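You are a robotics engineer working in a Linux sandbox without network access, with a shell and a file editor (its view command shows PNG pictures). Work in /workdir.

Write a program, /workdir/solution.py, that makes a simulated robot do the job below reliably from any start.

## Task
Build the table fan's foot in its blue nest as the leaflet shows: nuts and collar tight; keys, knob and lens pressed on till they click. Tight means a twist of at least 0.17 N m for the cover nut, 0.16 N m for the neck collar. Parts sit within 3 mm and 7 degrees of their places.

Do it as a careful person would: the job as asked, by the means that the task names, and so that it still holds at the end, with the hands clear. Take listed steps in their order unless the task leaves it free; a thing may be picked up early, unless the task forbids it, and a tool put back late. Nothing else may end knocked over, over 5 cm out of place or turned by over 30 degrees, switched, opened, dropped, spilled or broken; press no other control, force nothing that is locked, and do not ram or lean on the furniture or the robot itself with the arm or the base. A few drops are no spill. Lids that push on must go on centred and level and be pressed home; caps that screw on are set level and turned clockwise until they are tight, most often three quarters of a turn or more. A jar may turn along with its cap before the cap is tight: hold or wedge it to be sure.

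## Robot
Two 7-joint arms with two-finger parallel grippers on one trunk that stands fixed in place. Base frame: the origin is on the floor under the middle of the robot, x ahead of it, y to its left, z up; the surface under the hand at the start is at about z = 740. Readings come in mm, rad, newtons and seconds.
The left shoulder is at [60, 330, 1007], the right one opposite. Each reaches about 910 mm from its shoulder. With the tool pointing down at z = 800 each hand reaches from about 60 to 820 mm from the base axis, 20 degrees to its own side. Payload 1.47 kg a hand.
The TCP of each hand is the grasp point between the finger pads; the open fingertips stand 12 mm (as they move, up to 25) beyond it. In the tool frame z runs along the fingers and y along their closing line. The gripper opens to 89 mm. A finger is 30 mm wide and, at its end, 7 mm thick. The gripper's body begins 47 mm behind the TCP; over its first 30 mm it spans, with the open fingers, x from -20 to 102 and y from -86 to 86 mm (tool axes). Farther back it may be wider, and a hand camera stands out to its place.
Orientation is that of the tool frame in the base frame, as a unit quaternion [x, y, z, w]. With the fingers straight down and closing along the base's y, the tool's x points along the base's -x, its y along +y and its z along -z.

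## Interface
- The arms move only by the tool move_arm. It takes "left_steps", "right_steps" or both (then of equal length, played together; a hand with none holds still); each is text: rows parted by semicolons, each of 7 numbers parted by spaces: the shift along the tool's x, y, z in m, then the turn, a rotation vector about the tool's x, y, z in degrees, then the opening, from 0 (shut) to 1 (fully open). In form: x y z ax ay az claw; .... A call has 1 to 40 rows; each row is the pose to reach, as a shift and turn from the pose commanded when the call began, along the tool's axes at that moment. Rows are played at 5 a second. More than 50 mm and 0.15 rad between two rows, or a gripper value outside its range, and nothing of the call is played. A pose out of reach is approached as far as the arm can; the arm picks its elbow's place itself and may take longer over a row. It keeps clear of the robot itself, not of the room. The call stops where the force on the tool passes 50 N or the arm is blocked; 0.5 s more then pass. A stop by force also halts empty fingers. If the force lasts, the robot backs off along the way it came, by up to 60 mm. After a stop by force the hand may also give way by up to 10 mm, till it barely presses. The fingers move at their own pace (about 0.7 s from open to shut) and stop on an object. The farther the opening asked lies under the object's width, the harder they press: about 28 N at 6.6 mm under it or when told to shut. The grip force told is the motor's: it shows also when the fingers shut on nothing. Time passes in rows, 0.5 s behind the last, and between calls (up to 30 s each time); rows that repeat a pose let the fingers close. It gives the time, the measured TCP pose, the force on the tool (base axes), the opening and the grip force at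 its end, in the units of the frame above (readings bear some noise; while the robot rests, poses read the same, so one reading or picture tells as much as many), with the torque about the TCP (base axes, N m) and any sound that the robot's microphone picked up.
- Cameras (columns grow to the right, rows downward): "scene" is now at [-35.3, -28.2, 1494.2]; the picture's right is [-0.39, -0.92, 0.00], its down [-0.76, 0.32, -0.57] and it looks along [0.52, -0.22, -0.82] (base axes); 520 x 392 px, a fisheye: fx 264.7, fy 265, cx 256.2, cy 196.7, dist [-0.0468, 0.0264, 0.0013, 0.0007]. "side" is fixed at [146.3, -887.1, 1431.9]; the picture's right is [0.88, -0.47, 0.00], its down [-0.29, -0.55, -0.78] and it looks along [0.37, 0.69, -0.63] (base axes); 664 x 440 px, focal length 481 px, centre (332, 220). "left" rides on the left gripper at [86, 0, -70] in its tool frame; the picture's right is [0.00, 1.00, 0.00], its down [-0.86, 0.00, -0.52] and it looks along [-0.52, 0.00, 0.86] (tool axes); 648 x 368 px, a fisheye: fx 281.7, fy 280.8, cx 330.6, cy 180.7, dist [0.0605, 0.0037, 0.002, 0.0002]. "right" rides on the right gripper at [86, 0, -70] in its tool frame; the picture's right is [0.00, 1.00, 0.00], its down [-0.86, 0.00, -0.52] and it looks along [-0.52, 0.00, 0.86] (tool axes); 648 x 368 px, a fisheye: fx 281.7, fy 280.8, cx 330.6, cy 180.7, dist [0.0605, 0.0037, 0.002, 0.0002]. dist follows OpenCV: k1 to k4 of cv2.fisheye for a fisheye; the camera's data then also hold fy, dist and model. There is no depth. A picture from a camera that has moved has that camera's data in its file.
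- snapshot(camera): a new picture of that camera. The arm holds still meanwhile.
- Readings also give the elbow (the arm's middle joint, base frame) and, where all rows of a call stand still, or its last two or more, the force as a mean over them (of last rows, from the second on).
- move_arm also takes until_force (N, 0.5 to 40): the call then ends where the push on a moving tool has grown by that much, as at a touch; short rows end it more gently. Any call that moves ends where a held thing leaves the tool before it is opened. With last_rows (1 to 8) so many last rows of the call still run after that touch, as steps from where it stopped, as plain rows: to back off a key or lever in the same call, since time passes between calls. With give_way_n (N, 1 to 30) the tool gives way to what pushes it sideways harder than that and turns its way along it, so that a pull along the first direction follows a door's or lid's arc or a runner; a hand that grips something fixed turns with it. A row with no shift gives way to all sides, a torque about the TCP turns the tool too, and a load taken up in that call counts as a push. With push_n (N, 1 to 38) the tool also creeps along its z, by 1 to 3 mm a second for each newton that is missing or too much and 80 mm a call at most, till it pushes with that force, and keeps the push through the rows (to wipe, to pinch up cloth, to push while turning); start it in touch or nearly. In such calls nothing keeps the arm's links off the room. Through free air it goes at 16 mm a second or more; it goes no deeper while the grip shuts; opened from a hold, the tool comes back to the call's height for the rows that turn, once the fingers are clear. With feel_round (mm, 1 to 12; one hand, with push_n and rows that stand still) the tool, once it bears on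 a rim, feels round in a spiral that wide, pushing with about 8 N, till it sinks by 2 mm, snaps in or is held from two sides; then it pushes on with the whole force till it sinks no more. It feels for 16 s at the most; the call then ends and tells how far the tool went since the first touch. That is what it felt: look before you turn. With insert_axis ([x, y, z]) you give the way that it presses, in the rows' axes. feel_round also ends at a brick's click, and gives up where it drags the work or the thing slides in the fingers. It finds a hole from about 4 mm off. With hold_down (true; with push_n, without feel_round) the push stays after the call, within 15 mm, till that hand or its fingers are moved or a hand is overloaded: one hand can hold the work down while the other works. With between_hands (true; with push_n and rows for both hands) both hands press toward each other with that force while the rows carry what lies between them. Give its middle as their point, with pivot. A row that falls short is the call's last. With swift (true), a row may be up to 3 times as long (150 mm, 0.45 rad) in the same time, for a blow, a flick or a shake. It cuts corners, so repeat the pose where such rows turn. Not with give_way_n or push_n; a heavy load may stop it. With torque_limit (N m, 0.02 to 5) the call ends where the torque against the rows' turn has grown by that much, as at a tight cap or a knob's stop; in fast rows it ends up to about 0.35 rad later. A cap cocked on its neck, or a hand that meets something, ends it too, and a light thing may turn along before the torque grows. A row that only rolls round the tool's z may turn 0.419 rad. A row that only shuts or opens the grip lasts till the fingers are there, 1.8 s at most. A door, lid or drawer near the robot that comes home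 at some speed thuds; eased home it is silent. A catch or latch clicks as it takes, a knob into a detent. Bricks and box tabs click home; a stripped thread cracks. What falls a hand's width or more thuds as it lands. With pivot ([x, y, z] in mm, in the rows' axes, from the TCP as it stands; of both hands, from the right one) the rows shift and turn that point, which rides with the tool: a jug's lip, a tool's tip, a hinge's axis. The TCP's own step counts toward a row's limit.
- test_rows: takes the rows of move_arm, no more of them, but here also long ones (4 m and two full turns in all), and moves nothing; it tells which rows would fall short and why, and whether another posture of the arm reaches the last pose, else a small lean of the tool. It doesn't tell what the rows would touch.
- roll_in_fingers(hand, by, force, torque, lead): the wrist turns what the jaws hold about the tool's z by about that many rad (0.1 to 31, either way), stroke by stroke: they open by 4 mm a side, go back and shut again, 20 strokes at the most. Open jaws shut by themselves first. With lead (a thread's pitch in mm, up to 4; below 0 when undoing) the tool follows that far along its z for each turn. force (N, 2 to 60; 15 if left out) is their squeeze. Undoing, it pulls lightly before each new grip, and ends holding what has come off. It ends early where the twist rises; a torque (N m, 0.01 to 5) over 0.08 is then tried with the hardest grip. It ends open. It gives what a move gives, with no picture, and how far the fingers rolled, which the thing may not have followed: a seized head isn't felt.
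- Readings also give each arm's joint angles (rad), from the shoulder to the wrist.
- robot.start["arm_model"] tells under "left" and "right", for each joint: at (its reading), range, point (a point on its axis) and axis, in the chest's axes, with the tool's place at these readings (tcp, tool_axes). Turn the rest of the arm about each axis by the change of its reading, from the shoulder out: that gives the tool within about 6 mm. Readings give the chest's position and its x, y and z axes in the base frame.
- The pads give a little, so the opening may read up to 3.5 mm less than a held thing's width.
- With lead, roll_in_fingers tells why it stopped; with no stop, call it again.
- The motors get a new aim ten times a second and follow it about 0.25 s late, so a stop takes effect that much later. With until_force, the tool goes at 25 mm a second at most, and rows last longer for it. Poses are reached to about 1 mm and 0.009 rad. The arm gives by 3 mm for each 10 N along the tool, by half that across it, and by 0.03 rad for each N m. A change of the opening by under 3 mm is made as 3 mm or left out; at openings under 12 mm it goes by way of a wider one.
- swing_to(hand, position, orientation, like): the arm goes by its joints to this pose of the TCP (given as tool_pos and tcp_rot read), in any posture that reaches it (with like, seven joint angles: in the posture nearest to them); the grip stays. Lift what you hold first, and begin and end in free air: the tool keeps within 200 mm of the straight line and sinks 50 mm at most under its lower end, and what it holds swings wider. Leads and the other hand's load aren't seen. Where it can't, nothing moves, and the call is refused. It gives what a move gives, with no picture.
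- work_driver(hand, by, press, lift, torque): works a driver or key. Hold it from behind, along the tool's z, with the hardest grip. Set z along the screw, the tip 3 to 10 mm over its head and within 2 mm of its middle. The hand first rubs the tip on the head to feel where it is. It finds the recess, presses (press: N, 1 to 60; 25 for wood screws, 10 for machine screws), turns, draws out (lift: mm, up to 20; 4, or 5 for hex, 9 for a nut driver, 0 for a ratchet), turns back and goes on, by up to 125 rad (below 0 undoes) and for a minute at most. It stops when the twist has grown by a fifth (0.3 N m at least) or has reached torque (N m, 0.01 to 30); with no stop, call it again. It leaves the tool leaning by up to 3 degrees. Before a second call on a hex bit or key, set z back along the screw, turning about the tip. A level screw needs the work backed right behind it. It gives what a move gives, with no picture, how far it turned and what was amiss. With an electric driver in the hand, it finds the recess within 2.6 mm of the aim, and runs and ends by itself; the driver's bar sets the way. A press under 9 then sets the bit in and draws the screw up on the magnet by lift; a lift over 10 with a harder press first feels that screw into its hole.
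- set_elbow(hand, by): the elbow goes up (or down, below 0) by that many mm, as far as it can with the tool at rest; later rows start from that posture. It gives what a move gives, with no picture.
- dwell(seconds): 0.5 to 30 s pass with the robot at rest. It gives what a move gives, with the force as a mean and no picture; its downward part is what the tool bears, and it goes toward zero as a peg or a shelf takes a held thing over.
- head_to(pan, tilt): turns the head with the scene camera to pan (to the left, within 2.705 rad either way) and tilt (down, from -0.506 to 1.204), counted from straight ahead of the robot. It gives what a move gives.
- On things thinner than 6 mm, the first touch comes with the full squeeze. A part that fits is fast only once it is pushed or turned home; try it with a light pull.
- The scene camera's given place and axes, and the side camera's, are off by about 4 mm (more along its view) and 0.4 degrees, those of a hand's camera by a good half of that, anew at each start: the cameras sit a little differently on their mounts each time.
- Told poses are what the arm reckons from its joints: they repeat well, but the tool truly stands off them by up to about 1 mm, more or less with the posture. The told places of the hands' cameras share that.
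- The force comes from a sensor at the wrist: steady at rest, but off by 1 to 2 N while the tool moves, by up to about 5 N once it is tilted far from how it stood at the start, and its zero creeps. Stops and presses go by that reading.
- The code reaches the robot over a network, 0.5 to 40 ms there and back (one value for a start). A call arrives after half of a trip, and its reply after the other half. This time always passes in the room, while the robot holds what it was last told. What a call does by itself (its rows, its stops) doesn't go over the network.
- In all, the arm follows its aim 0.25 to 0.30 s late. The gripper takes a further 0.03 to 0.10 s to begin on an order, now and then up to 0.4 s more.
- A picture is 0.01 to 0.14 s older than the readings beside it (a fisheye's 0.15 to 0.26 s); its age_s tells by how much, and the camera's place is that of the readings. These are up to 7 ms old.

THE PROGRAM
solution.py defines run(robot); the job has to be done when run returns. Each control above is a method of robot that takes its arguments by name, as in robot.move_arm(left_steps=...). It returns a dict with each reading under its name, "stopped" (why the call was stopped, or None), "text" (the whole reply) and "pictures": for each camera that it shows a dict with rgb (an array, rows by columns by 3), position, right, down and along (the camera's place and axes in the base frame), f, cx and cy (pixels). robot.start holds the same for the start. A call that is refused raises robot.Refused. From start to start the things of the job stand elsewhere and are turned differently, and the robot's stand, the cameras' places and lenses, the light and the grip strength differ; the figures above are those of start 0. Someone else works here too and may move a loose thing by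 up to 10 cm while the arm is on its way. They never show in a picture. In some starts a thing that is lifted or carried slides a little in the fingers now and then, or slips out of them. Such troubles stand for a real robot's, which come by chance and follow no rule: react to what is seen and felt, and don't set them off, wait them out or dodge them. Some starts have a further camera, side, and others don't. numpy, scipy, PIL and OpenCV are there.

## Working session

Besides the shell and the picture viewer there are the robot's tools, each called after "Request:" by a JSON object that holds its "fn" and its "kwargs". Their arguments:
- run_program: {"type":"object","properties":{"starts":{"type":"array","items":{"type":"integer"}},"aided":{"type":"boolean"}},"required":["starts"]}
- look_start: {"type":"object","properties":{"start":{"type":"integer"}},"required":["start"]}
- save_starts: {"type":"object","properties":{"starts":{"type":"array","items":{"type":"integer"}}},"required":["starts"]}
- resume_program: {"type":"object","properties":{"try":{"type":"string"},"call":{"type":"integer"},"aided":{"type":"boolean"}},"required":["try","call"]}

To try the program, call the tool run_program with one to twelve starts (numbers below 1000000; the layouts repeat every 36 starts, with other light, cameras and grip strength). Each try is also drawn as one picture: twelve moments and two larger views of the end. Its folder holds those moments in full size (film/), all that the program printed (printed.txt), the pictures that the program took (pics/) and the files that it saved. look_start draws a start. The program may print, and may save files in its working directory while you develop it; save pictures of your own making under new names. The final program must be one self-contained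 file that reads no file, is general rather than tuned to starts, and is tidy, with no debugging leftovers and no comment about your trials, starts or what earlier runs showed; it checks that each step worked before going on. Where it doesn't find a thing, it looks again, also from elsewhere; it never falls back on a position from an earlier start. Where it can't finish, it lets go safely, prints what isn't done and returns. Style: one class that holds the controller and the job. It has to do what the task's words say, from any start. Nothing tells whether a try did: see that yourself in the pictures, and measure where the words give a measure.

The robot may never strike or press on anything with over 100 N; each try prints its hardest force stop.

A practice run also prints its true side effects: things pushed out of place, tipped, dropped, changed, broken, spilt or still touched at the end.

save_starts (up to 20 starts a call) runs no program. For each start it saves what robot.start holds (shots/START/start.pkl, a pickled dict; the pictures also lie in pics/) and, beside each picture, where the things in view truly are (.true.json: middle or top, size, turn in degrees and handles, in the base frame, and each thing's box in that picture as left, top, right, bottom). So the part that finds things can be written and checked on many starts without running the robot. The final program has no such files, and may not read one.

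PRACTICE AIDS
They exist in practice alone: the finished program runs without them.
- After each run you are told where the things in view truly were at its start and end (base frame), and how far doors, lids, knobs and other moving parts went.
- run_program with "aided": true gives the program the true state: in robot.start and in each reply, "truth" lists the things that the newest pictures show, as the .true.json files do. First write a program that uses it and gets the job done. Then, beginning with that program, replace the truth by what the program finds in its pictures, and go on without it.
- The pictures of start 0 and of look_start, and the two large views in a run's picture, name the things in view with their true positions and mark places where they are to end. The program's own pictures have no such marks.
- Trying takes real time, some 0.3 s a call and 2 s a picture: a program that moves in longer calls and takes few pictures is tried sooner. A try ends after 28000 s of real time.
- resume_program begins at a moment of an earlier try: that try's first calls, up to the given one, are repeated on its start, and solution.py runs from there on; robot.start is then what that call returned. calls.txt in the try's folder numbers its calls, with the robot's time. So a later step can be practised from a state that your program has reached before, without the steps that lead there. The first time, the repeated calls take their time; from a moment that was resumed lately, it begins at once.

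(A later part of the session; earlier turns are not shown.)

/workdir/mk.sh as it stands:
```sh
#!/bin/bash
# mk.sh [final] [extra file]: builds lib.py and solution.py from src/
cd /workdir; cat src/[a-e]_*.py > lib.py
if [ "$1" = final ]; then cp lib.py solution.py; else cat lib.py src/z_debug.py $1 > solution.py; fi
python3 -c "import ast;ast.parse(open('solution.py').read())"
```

```bash
cd /workdir && cat src/c_vision.py src/d_finding.py src/z_debug.py; cat tools.py ed.py nn.sh
```

```text
# -------------------------------------------------------------------------------------- pictures

def make_view(picture, tool=None, opening=FULL_OPENING):
    """A picture with its camera; for a hand's camera also the tool's pose and its fingers."""
    u, _, v = np.linalg.svd(np.array([picture['right'], picture['down'], picture['along']]).T)
    pose = np.eye(4)
    pose[:3, :3], pose[:3, 3] = u @ v, picture['position']
    colour = cv2.GaussianBlur(picture['rgb'].astype(np.float32), (0, 0), 0.7)
    return Record(colour=colour, tones=tones_of(colour), pose=pose, tool=tool, opening=opening,
                  focal=np.array([picture['f'], picture['fy']]),
                  centre=np.array([picture['cx'], picture['cy']]), dist=np.array(picture['dist']))


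def tones_of(colour):
    """The logarithms of brightness, redness and blueness, with the teal bench as light meter."""
    red, green, blue = cv2.split(colour)
    bench = (green > 1.5 * red) & (np.abs(blue - green) < 0.2 * green) & (green > 30)
    gain = 110 / np.median(colour[bench], 0)[[1, 1, 2]] if bench.sum() > 2000 else 1
    red, green, blue = cv2.split(np.log(colour * gain + 2))
    return np.dstack([np.maximum(np.maximum(red, green), blue), red - green, blue - green])


def likeness(tones, colour):
    """One where the tones lie in the colour's ranges, falling to zero just outside them."""
    beyond = np.maximum(colour[0] - tones, tones - colour[1]).max(-1)
    return np.clip(1 - beyond / 0.12, 0, 1).astype(np.float32)


def remounted(view, mount):
    return Record(**{**vars(view), 'pose': view.pose @ mount})


def project(view, points):
    q = (points - view.pose[:3, 3]) @ view.pose[:3, :3]
    radius = np.hypot(q[..., 0], q[..., 1]) + 1e-9
    angle = np.arctan2(radius, q[..., 2])
    bent = angle * np.polyval([*view.dist[::-1], 1], angle * angle)
    return q[..., :2] * (bent / radius)[..., None] * view.focal + view.centre


def in_picture(view, pixels):
    rows, columns = view.colour.shape[:2]
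    last = rows - (3 if view.tool is None else 32)
    return ((pixels[..., 1] > 2) & (pixels[..., 1] < last)
            & (np.linalg.norm(pixels - view.centre, axis=-1) < 0.46 * columns))


def sample(image, pixels):
    pixels = pixels.astype(np.float32)
    return cv2.remap(image, pixels[..., 0], pixels[..., 1], cv2.INTER_LINEAR)


def level_grid(middle, half, z, gap):
    """Points of a level plane; the columns run along x and the rows along y."""
    x, y = (m + np.arange(-int(h / gap), int(h / gap) + 1) * gap for m, h in zip(middle, half))
    return np.dstack([*np.meshgrid(x, y), np.full((len(y), len(x)), z)])


def find_edges(view, pixels, normals, steps, reach):
    """Along each normal, the offset and the strength of the best edge within reach."""
    along = np.arange(-reach - 1, reach + 1.01, 0.5)
    lines = pixels[:, None] + along[:, None] * normals[:, None]
    beside = (normals[:, ::-1] * [-1.2, 1.2])[:, None]
    profile = sum(sample(view.colour, lines + k * beside) for k in (-1, 0, 1)) / 3
    change = profile[:, 2:] - profile[:, :-2]
    slope = np.where(steps.any(1)[:, None], np.maximum((change * steps[:, None]).sum(2), 0),
                     np.linalg.norm(change, axis=2))
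    before, here, after = slope[:, :-2], slope[:, 1:-1], slope[:, 2:]
    peaks = here * ((here > before) & (here >= after))
    best = np.arange(len(pixels)), (peaks * np.exp(-2 * (along[2:-2] / reach) ** 2)).argmax(1)
    bend = np.minimum(before[best] - 2 * here[best] + after[best], -1e-6)
    shift = np.clip(0.25 * (before[best] - after[best]) / bend, -0.25, 0.25)
    return along[2:-2][best[1]] + shift, peaks[best]


def fit(views, shape, pose, slack, searches=(4, 2.5, 2), others=(), mount_slack=(0,) * 6, gap=1.5):
    """Moves a shape, and the camera on its mount, till the shape's edges lie on those in the views.

    slack and mount_slack tell how far each of the six freedoms is likely to be off, searches how
    many pixels wide each round looks, and others what may hide the shape. The result's match is
    the share of the edge points that found an edge at their place.
    """
    slack = np.array([*slack, *mount_slack], float)
    free = np.flatnonzero(slack)
    move = np.zeros(12)
    seen = []
    for view in views:
        eye = view.pose[:3, 3]
        rows = edges_of(shape, carry(inverse(pose), eye), gap)
        rows = rows[in_picture(view, project(view, carry(pose, rows[:, :3])))]
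        things = [(shape, pose), (finger_shape(view.opening, 0.8), view.tool), *others]
        rows = rows[in_sight(carry(pose, rows[:, :3]), eye, things)]
        if len(rows):
            seen.append((view, rows))
    if not seen:
        return Record(pose=pose, move=move[:6], mount=np.eye(4), match=0.0, points=0)

    def pixels_at(move, nudge=0.0):
        placed, mount = pose @ twist(move[:6]), twist(move[6:])
        return [project(remounted(view, mount), carry(placed, rows[:, :3] + nudge * rows[:, 3:6]))
                for view, rows in seen]

    for reach in (*searches, 2):
        pixels, normals, offsets, weights = pixels_at(move), [], [], []
        for (view, rows), here, ahead in zip(seen, pixels, pixels_at(move, 0.1)):
            way = ahead - here
            normals.append(way[:, ::-1] * [1, -1] / (np.linalg.norm(way, axis=1)[:, None] + 1e-9))
            offset, strength = find_edges(view, here, normals[-1], rows[:, 6:], reach)
            offsets.append(offset)
            weights.append(np.clip((strength - 1.5) / 8, 0, 1))
        pixels, normals = np.vstack(pixels), np.vstack(normals)
        offsets, weights = np.hstack(offsets), np.hstack(weights)
        slopes = np.array([((np.vstack(pixels_at(move + 0.01 * np.eye(12)[k])) - pixels)
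                            * normals).sum(1) / 0.01 for k in free]).T
        step = np.zeros(len(free))
        for scale in (0.8, 0.5, 0.3, 0.2, 0.2):
            trust = weights / (1 + ((offsets - slopes @ step) / (scale * reach)) ** 2)
            step = np.linalg.solve(slopes.T @ (slopes * trust[:, None]) + np.diag(slack[free] ** -2),
                                   slopes.T @ (trust * offsets) - move[free] / slack[free] ** 2)
        move[free] += step
    on_edge = np.sqrt(weights) * np.exp(-((offsets - slopes @ step) / 1.0) ** 2)
    return Record(pose=pose @ twist(move[:6]), move=move[:6], mount=twist(move[6:]),
                  match=on_edge.mean(), points=len(on_edge))




# --------------------------------------------------------------------------------- finding parts

LEAST_SCORE = 0.2


def silhouette(view, shape, pose):
    """A mask of the pixels that the shape covers."""
    mask = np.zeros(view.colour.shape[:2], np.float32)
    for prism in shape:
        if not prism.hole:
            xy = outline(prism, 4)[0]
            points = np.vstack([np.c_[xy, np.full(len(xy), z)] for z in (prism.foot, prism.top)])
            hull = cv2.convexHull(project(view, carry(pose, points)).astype(np.int32))
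            cv2.fillConvexPoly(mask, hull, 1)
    return mask


def unhidden(view):
    """A mask of the pixels that the fingers and the picture's border leave free."""
    pixels = np.dstack(np.meshgrid(*map(np.arange, view.colour.shape[1::-1])))
    return in_picture(view, pixels) * (1 - silhouette(view, finger_shape(view.opening, 2.5), view.tool))


def slide_between(before, after, part, pose):
    """How far a held part, at that pose in the first view, has slid down by the second; zero if
    the two can't be matched, as with a part that mirrors its surroundings."""
    covered = cv2.dilate(silhouette(before, part.shape, pose), np.ones((5, 5)))
    pixels = np.argwhere(covered * before.mask * after.mask)[:, ::-1]
    pixels = pixels[None, ::len(pixels) // 20000 + 1]
    first, second = (np.tanh(np.linalg.norm(cv2.Sobel(np.log(view.colour + 12), -1, 0, 1), axis=2) / 0.64)
                     for view in (before, after))
    face = carry(pose, [0, 0, part.face])

    def match(slide):
        shift = project(before, face - [0, 0, slide]) - project(before, face)
        return np.corrcoef(sample(first, pixels), sample(second, pixels + shift))[0, 1]

    best = max(np.arange(-6, 16, 0.25), key=match)
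    return best if match(best) > 0.35 else 0.0


def colour_map(views, colour, grid):
    """How well the grid's points have the colour, over the views that see them from nearby."""
    total, weights = np.zeros(grid.shape[:2]), np.full(grid.shape[:2], 0.05)
    for view in views:
        eye = view.pose[:3, 3]
        near = np.ix_(np.abs(grid[:, 0, 1] - eye[1]) < 300, np.abs(grid[0, :, 0] - eye[0]) < 300)
        if grid[near].size:
            pixels = project(view, grid[near])
            distance = np.linalg.norm(grid[near][..., :2] - eye[:2], axis=2)
            weight = sample(view.mask, pixels) * np.clip((300 - distance) / 130, 0, 1)
            total[near] += weight * likeness(sample(view.tones, pixels), colour)
            weights[near] += weight
    return (total / weights).astype(np.float32)


def template_peaks(image, grid, templates, count, spacing):
    """The best places for any of the templates, which are given by their yaws: scores and poses."""
    best, yaws = np.full(image.shape, -1.0, np.float32), np.zeros(image.shape)
    for yaw, template in templates.items():
        score = cv2.filter2D(image, -1, template.astype(np.float32), borderType=cv2.BORDER_CONSTANT)
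        yaws[score > best] = yaw
        best = np.maximum(best, score)
    peaks = []
    for _ in range(count):
        at = np.unravel_index(best.argmax(), best.shape)
        if best[at] > 0.2:
            peaks.append((best[at], frame(*grid[at], yaws[at])))
        best[np.linalg.norm(grid - grid[at], axis=2) < spacing] = -1
    return peaks


def face_and_margin(part, z, gap, yaw=0.0):
    """A level grid round the part, with the masks of its face and of a margin round its body."""
    grid = level_grid((0, 0), (part.radius + 8,) * 2, z, gap)
    points = carry(frame(yaw=-yaw), grid)
    body = within(part.shape, points + [0, 0, 0.5 if z == 0 else -0.5], 0)
    distance = gap * cv2.distanceTransform((~body).astype(np.uint8), cv2.DIST_L2, 3)
    return grid, body & ~within(part.shape, points + [0, 0, 2], 0), (distance > 2) & (distance < 7)


def colour_score(views, part, pose):
    """How much better the part's colour shows on its face than on the bench round it."""
    gap = 1 + part.radius / 30
    top, face, _ = face_and_margin(part, part.face, gap)
    foot, _, margin = face_and_margin(part, 0, gap)
    shares = []
    for points in (carry(pose, top[face]), carry(pose, foot[margin])):
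        seen = []
        for view in views:
            pixels = project(view, points)[None]
            free = (sample(view.mask, pixels)[0] > 0.5) & in_sight(points, view.pose[:3, 3],
                                                                   [(part.shape, pose)])
            seen += list(likeness(sample(view.tones, pixels)[0, free], part.colour))
        shares.append(sum(seen) / max(len(seen), len(points) / 3))
    return shares[0] - shares[1]


def best_views(views, pose, count=4):
    """The views that see this place best."""
    def rank(view):
        hidden = sample(view.mask, project(view, pose[None, None, :3, 3]))[0, 0] < 0.5
        return apart(view.pose, pose) + 1000 * hidden

    views = sorted(views, key=rank)[:count]
    return [view for view in views if rank(view) < max(290, rank(views[0]) + 1)]


def level_slack(part, shift, rise=0.0):
    return shift, shift, rise, 0, 0, 2 * shift * bool(part.period)


def candidates(views, part, middle, half, bench, fixed, count):
    """Places in an area where the part may stand, each measured and scored from zero to one."""
    gap = 1.0 if max(half) < 100 and part.radius < 60 else 1.5 if part.radius < 60 else 3.0
    grid = level_grid(middle, np.add(half, part.radius), bench + part.face, gap)
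    image = colour_map(views, part.colour, grid)
    for shape, pose in fixed:
        image[within(shape, carry(inverse(pose), grid * [1, 1, 0] + [0, 0, bench + 1]))] = 0
    turns = int(np.radians(part.period) * part.radius / (2 * gap)) + 1
    templates = {}
    for yaw in np.arange(turns) * part.period / turns:
        _, face, margin = face_and_margin(part, part.face, gap, yaw)
        templates[yaw] = face / face.sum() - margin / margin.sum()
    found = []
    for _, peak in template_peaks(image, grid, templates, count, part.radius + 5):
        for turn in (0, 180) if part.period == 360 else (0,):
            pose = at_height(peak, bench) @ frame(yaw=turn)
            near = best_views(views, pose)
            result = max((fit(near, part.shape, pose, level_slack(part, 4), searches)
                          for searches in ((5, 3, 2.5), (12, 9, 6, 4, 2.5))), key=lambda r: r.match)
            found.append(Record(kind=part, pose=result.pose, match=result.match,
                                score=result.match * colour_score(near, part, result.pose)))
    return sorted(found, key=lambda item: -item.score)


def overlap(a, b):
    """Whether two sightings claim the same room."""
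    return any(side_distance(one.kind.shape[0], carry(inverse(one.pose), other.pose[:3, 3])) < 3
               for one, other in ((a, b), (b, a)))


def find_parts(views, kinds, nest, fixed):
    """Sightings of the parts on the bench, as many of each kind as the list names."""
    wanted = [part.name for part in kinds]
    sightings = []
    for part in {part.name: part for part in kinds}.values():
        sightings += candidates(views, part, nest[:2, 3] + [55, 0], (270, 560), nest[2, 3], fixed,
                                3 + 2 * wanted.count(part.name) if part.radius < 60 else 1)
    found = []
    for item in sorted(sightings, key=lambda item: -item.score):
        if (item.score > LEAST_SCORE and item.kind.name in wanted
                and not any(overlap(item, other) for other in found)):
            found.append(item)
            wanted.remove(item.kind.name)
    return found, sightings


def find_nest(view, z):
    """The pose of the blue frame in a view that shows the whole of it, or None."""
    gap = 2.0
    grid = level_grid((600, 0), (400, 500), z + 12, gap)
    pixels = project(view, grid)
    red, green, blue = cv2.split(sample(view.colour, pixels))
    mask = (blue > 1.25 * green) & (blue > 1.4 * red) & (blue > 35) & in_picture(view, pixels)
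    templates = {}
    for yaw in np.arange(-135, -44, 1.5):
        points = carry(frame(yaw=-yaw), level_grid((0, 0), (160, 160), 0, gap))
        rim = (side_distance(NEST[0], points) < 0) & (side_distance(NEST[2], points) > 0)
        templates[yaw] = rim / rim.sum()
    peaks = template_peaks(mask.astype(np.float32), grid, templates, 1, 0)
    return at_height(peaks[0][1], z) if peaks and peaks[0][0] > 0.5 else None


def find_leaflet(views, nest):
    """The pose of the leaflet's foot, or None."""
    gap = 3.0
    grid = level_grid(nest[:2, 3] + [270, 0], (130, 420), nest[2, 3], gap)
    templates = {}
    for yaw in np.arange(-15, 15.1, 0.75):
        x, y, _ = cv2.split(carry(frame(yaw=-yaw), level_grid((0, 0), (75, 230), 0, gap)))
        templates[yaw] = np.sign(x) * ((np.abs(x) < 15) & (np.abs(y) < 212)) * gap ** 2 / (15 * 424)
    peaks = template_peaks(colour_map(views, PAPER, grid), grid, templates, 1, 0)
    return peaks[0][1] if peaks else None


# -------------------------------------------------------------------------------------- planning

LEANS = (0, 14, 26, 38, 50)


def hold_of(part, way, lean=0):
    """The tool's pose in the part's frame. Leaning fingers hold it near their lower corners."""
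    tool = tool_frame((0, 0, 0), way.heading, lean)
    along, height = way.aside, way.tips
    if lean:
        inset = min(2 + 0.2 * part.face, 9)
        along = inset - 15
        height = (way.tips if way.tips > 12 else 2) + inset * np.sin(np.radians(lean))
    tool[:3, 3] = [*way.at, height] - carry(tool, [along, 0, tip_depth(way.width)])
    return tool


def best_stance(hand, poses, hold, openings, room, least):
    """Of these poses of a part, the one that suits the hold best, with the hand's opening.

    The arm must reach it and lift the part to the room's ceiling, and the hand must keep the least
    clearance from the room's things. None if no pose will do.
    """
    best = None
    for pose in poses:
        tool = pose @ hold
        if reaches(hand, tool) and reaches(hand, at_height(pose, room.ceiling) @ hold):
            for rank, opening in enumerate(openings):
                free = clearance(carry(tool, hand_points(opening)), room.things, 8.0)
                merit = free - 2 * rank - (swing_of(hand, tool) / 100) ** 2
                if free > least and (best is None or merit > best.merit):
                    best = Record(pose=pose, tool=tool, opening=opening, merit=merit)
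                if free > 6:
                    break
    return best


def alike(part, pose):
    """The poses in which the part looks as in this one."""
    return [pose @ frame(yaw=turn) for turn in range(0, 360, part.period or 10)]


def stance_on_bench(hand, part, poses, way, lean, room):
    openings = [min(way.width + spare, FULL_OPENING) for spare in (16, 11, 7)]
    return best_stance(hand, poses, hold_of(part, way, lean), openings, room, 2.0)


def stances_in_nest(part, seat, room):
    """The hands and grips that can fit the part, each with its best stance."""
    stances = [(hand, way, best_stance(hand, alike(part, seat), hold_of(part, way),
                                       [way.width + 5], room, 0.8))
               for hand in HANDS for way in part.grips if way.fits]
    return [entry for entry in stances if entry[2]]


def direct_plans(part, pose, places, room):
    """The ways to take the part from this pose straight to its place."""
    picks = [stance_on_bench(hand, part, alike(part, pose), way, 0, room) for hand, way, _ in places]
    return [Record(hand=hand, way=way, lean=0, pick=pick, place=place, fits=True,
                   merit=pick.merit + min(place.merit, 3) - 0.1 * part.grips.index(way))
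            for (hand, way, place), pick in zip(places, picks) if pick]


def turning_plans(part, pose, places, room):
    """The ways to lift the part out of its place and put it back the other way round."""
    picks = [stance_on_bench(hand, part, [min(alike(part, pose), key=lambda p: p[:3, 0] @ place.pose[:3, 0])],
                             way, 0, room) for hand, way, place in places]
    return [Record(hand=hand, way=way, lean=0, pick=pick, place=place, fits=True, merit=pick.merit)
            for (hand, way, place), pick in zip(places, picks) if pick]


def stance_to_set_down(hand, part, pose, way, lean, places, room):
    """A stance that leaves the part on clear bench near the pose, within reach of a hand that can
    fit it."""
    spots = level_grid(room.nest[:2, 3] + [20, 0], (180, 480), room.nest[2, 3], 20).reshape(-1, 3)
    rim = outline(part.shape[0], 4)[0]
    rim = np.c_[np.vstack([rim, rim / 2]), np.ones(2 * len(rim))]
    inner, margin = part.shape[0].half.min(), 10.0 if part is COVER else 22.0
    hold, holds = hold_of(part, way, lean), [hold_of(part, entry[1]) for entry in places]
    for spot in spots[np.linalg.norm(spots - pose[:3, 3], axis=1).argsort()]:
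        if clearance(spot[None] + [0, 0, 1], room.things, 200.0) < inner + margin:
            continue
        for turn in sorted(range(-180, 180, 15), key=abs):
            turned = frame(*spot, yaw_of(pose) + turn)
            lifted = at_height(turned, room.ceiling)
            handy = [entry for entry, other in zip(places, holds)
                     if spare_reach(entry[0], lifted @ other) > 22]
            if (handy and reaches(hand, lifted @ hold)
                    and clearance(carry(turned, rim), room.things, margin) >= margin):
                stance = stance_on_bench(hand, part, [turned], way, lean, room)
                if stance and direct_plans(part, turned, handy, room):
                    return stance
    return None


def fetch_plans(part, pose, places, room):
    """A way, if there is one, to bring the part to where it can be fitted from."""
    picks = [(hand, way, lean, stance_on_bench(hand, part, alike(part, pose), way, lean, room))
             for hand in HANDS for way in part.grips if not way.aside for lean in LEANS]
    plans = [Record(hand=hand, way=way, lean=lean, pick=pick, fits=False,
                    merit=pick.merit - lean / 8 - 2 * (not way.fits))
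             for hand, way, lean, pick in picks if pick]
    for plan in sorted(plans, key=lambda plan: -plan.merit):
        plan.place = stance_to_set_down(plan.hand, part, plan.pick.pose, plan.way, plan.lean, places, room)
        if plan.place:
            return [plan]
    return []


import pickle as _pickle, time as _time, sys as _sys
np.set_printoptions(suppress=True, linewidth=250, precision=2)
_log = []
_saves = {}
def _fmt(w):
    if isinstance(w, (float, np.floating)): return f'{w:.2f}'
    if isinstance(w, (np.ndarray, list)): return '[' + ' '.join(f'{x:.1f}' if abs(x) > 30 else f'{x:.2f}' for x in np.ravel(w)) + ']'
    return str(w)
def _extra(text):
    return [l for l in text.split('\n') if not l.startswith(('time_s', 'left_', 'right_', 'chest', 'head pan', 'left joints', 'right joints')) and 'as much as was asked' not in l and l.strip()]
_out = open('notes.txt', 'w')
def _note(self, *words):
    words = [' / '.join(_extra(w)) if isinstance(w, str) and '\n' in w else w for w in words]
    _out.write(f'{self.state["time_s"]:6.1f} #{self.robot.n} ' + ' '.join(map(_fmt, words)) + '\n'); _out.flush()
FanFootBuilder.note = _note
_picture, _carry_out = FanFootBuilder.picture, FanFootBuilder.carry_out
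def _pic(self):
    v = _picture(self)
    f = _sys._getframe(1); names = []
    while f and len(names) < 4:
        names.append(f.f_code.co_name); f = f.f_back
    _log.append(dict({k: x for k, x in vars(v).items() if k not in ('colour', 'tones', 'mask')}, hand=self.hand, where=names, time=self.state['time_s'], step=len(self.built), call=self.robot.n,
                     held=self.load and self.load.pose, nest=self.nests.get(self.hand), built=[(i.kind.name, i.pose) for i in self.built], loose=[(i.kind.name, i.pose) for i in self.loose]))
    return v
FanFootBuilder.picture = _pic
class _Spy:
    def __init__(self, robot): self.r, self.n, self.b = robot, 0, None
    def __getattr__(self, name):
        a = getattr(self.r, name)
        if not callable(a) or name == 'Refused': return a
        def call(*x, **k):
            self.n += 1
            out = a(*x, **k)
            if name == 'roll_in_fingers' and not _saves: _saves['keys'] = list(out); _out.write(str([k for k in out if not k.startswith(('left', 'right'))]) + '\n')
            if name not in ('snapshot', 'roll_in_fingers'):
                for l in _extra(out['text']): _out.write(f'{out["time_s"]:6.1f} #{self.n}     >> {l[:400]}\n')
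            return out
        return call
LAST = 99
def run(robot):
    spy = _Spy(robot); b = FanFootBuilder(spy); t = _time.time()
    del STEPS[LAST:]
    try:
        b.build()
    finally:
        _pickle.dump(dict(log=_log, nest=b.nests, mount=b.mount, saves=_saves), open('log.pkl', 'wb')); _out.close(); print('built', len(b.built), 'real', round(_time.time() - t), 'cpu', round(_time.process_time()))
_ALL = list(STEPS)
import json,glob,pickle,numpy as np,cv2
from PIL import Image
def truth(s):
    out=[]
    for f in glob.glob(f'/workdir/shots/{s}/pics/*.true.json'):
        for t in json.load(open(f))['things']:
            if not any(t['name']==o['name'] and t['centre']==o['centre'] for o in out): out.append(t)
    return sorted(out,key=lambda t:t['name'])
def sheet(ims,cols,out='/workdir/tmp/a.png',labels=None):
    ims=[np.array(m) for m in ims]; h=max(m.shape[0] for m in ims); w=max(m.shape[1] for m in ims)
    W=np.zeros((h*((len(ims)+cols-1)//cols),w*cols,3),np.uint8)
    for i,m in enumerate(ims):
        if m.ndim==2: m=np.dstack([m]*3)
        m=np.ascontiguousarray(m.clip(0,255).astype(np.uint8))
        if labels: cv2.putText(m,str(labels[i]),(3,13),0,.45,(255,255,0),1,cv2.LINE_AA)
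        W[h*(i//cols):h*(i//cols)+m.shape[0],w*(i%cols):w*(i%cols)+m.shape[1]]=m
    Image.fromarray(W).save(out)
def pics(run): return [f for f in sorted(glob.glob(f'/workdir/runs/{run}*/pics/*.png')) if '/000_' not in f]
def gam(m,g=.6): return (255*(np.asarray(m)/255.)**g).astype(np.uint8)
def views_of(folder):
    import lib
    D=pickle.load(open(f'{folder}/log.pkl','rb'))
    P=[f for f in sorted(glob.glob(f'{folder}/pics/*.png'),key=lambda f:int(f.split('/')[-1].split('_')[0])) if '/000_' not in f and ('left' in f or 'right' in f)]
    out=[]
    for f,m in zip(P,D['log']):
        rgb=np.array(Image.open(f).convert('RGB'))
        c=cv2.GaussianBlur(rgb.astype(np.float32),(0,0),0.7); v=lib.Record(**{**m,"rgb":rgb,"file":f,"colour":c,"tones":lib.tones_of(c)})
        if 'calibrate' in m['where']: v=lib.remounted(v,D['mount'][m['hand']])
        out.append(v)
    return out,D
SURVEYS={int(f.split('start')[-1]):f for f in glob.glob('/workdir/runs/00[89]_start*')}
def crop(v,pose,shape=None,r=40,zoom=4,g=.7,zc=10):
    import lib
    c=lib.project(v,lib.carry(pose,[0,0,zc])); x0,y0=int(c[0]-r),int(c[1]-r)
    m=cv2.warpAffine(gam(v.rgb,g),np.array([[zoom,0,-x0*zoom+0.],[0,zoom,-y0*zoom]]),(2*r*zoom,2*r*zoom),flags=cv2.INTER_CUBIC)
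    if shape is not None:
        eye=v.pose[:3,3]; rows=lib.edges_of(shape,lib.carry(lib.inverse(pose),eye),2.5); P=lib.carry(pose,rows[:,:3]); P=P[lib.in_sight(P,eye,[(shape,pose),(lib.finger_shape(v.opening,.8),v.tool)])]
        for q in (lib.project(v,P)-[x0,y0])*zoom: cv2.circle(m,(int(round(q[0])),int(round(q[1]))),1,(255,0,0),-1)
    return m
def kinds():
    import lib
    return {k.name:k for k in [lib.WEIGHT,lib.CAPACITOR,lib.TERMINAL,lib.LAMP,lib.SWITCH,lib.TIMER,lib.COVER,lib.NUT,*lib.KEYS,lib.RING,lib.LENS,lib.KNOB,lib.TUBE,lib.COLLAR]}
def sub(path, old, new):
    s=open(path).read()
    assert s.count(old)==1, (s.count(old), old)
    open(path,'w').write(s.replace(old,new))
def between(path, a, b, new):
    s=open(path).read(); assert s.count(a)==1,(s.count(a),a); i=s.index(a); j=s.index(b,i+1) if b else len(s)
    open(path,'w').write(s[:i]+new+s[j:])
A,B,C,D,E=['/workdir/src/'+n for n in ('a_geometry.py','b_models.py','c_vision.py','d_finding.py','e_job.py')]
#!/bin/bash
# nn.sh run from to [exclude regex]
sed "s/{'width': \([0-9]*\).*'aside': \([-0-9.]*\).*}/w\1 a\2/; s/; the commanded pose is now the measured one//; s/ 0.00 0.00 0.00\]/]/g; s/-0.00/0/g; s/ 0.00/ 0/g; s/it sank and bears again, or is held from two sides/SANK/; s/the \(left\|right\) tool went since the first touch/went/" runs/$1/notes.txt | awk -v a=${2:-0} -v b=${3:-99999} '$1>=a && $1<=b' | grep -v "${4:-^$}" | cut -c1-${5:-200}
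```

```bash
cd /workdir && ./mk.sh && ls runs | tail -15 && nproc && free -g
```

```text
015_start0
015_start3
015_start7
016_start13
016_start15
016_start16
016_start17
016_start18
016_start19
016_start20
016_start21
016_start22
016_start23
016_start24
016_start25
2
               total        used        free      shared  buff/cache   available
Mem:               3           0           3           0           0           3
Swap:              0           0           0
```

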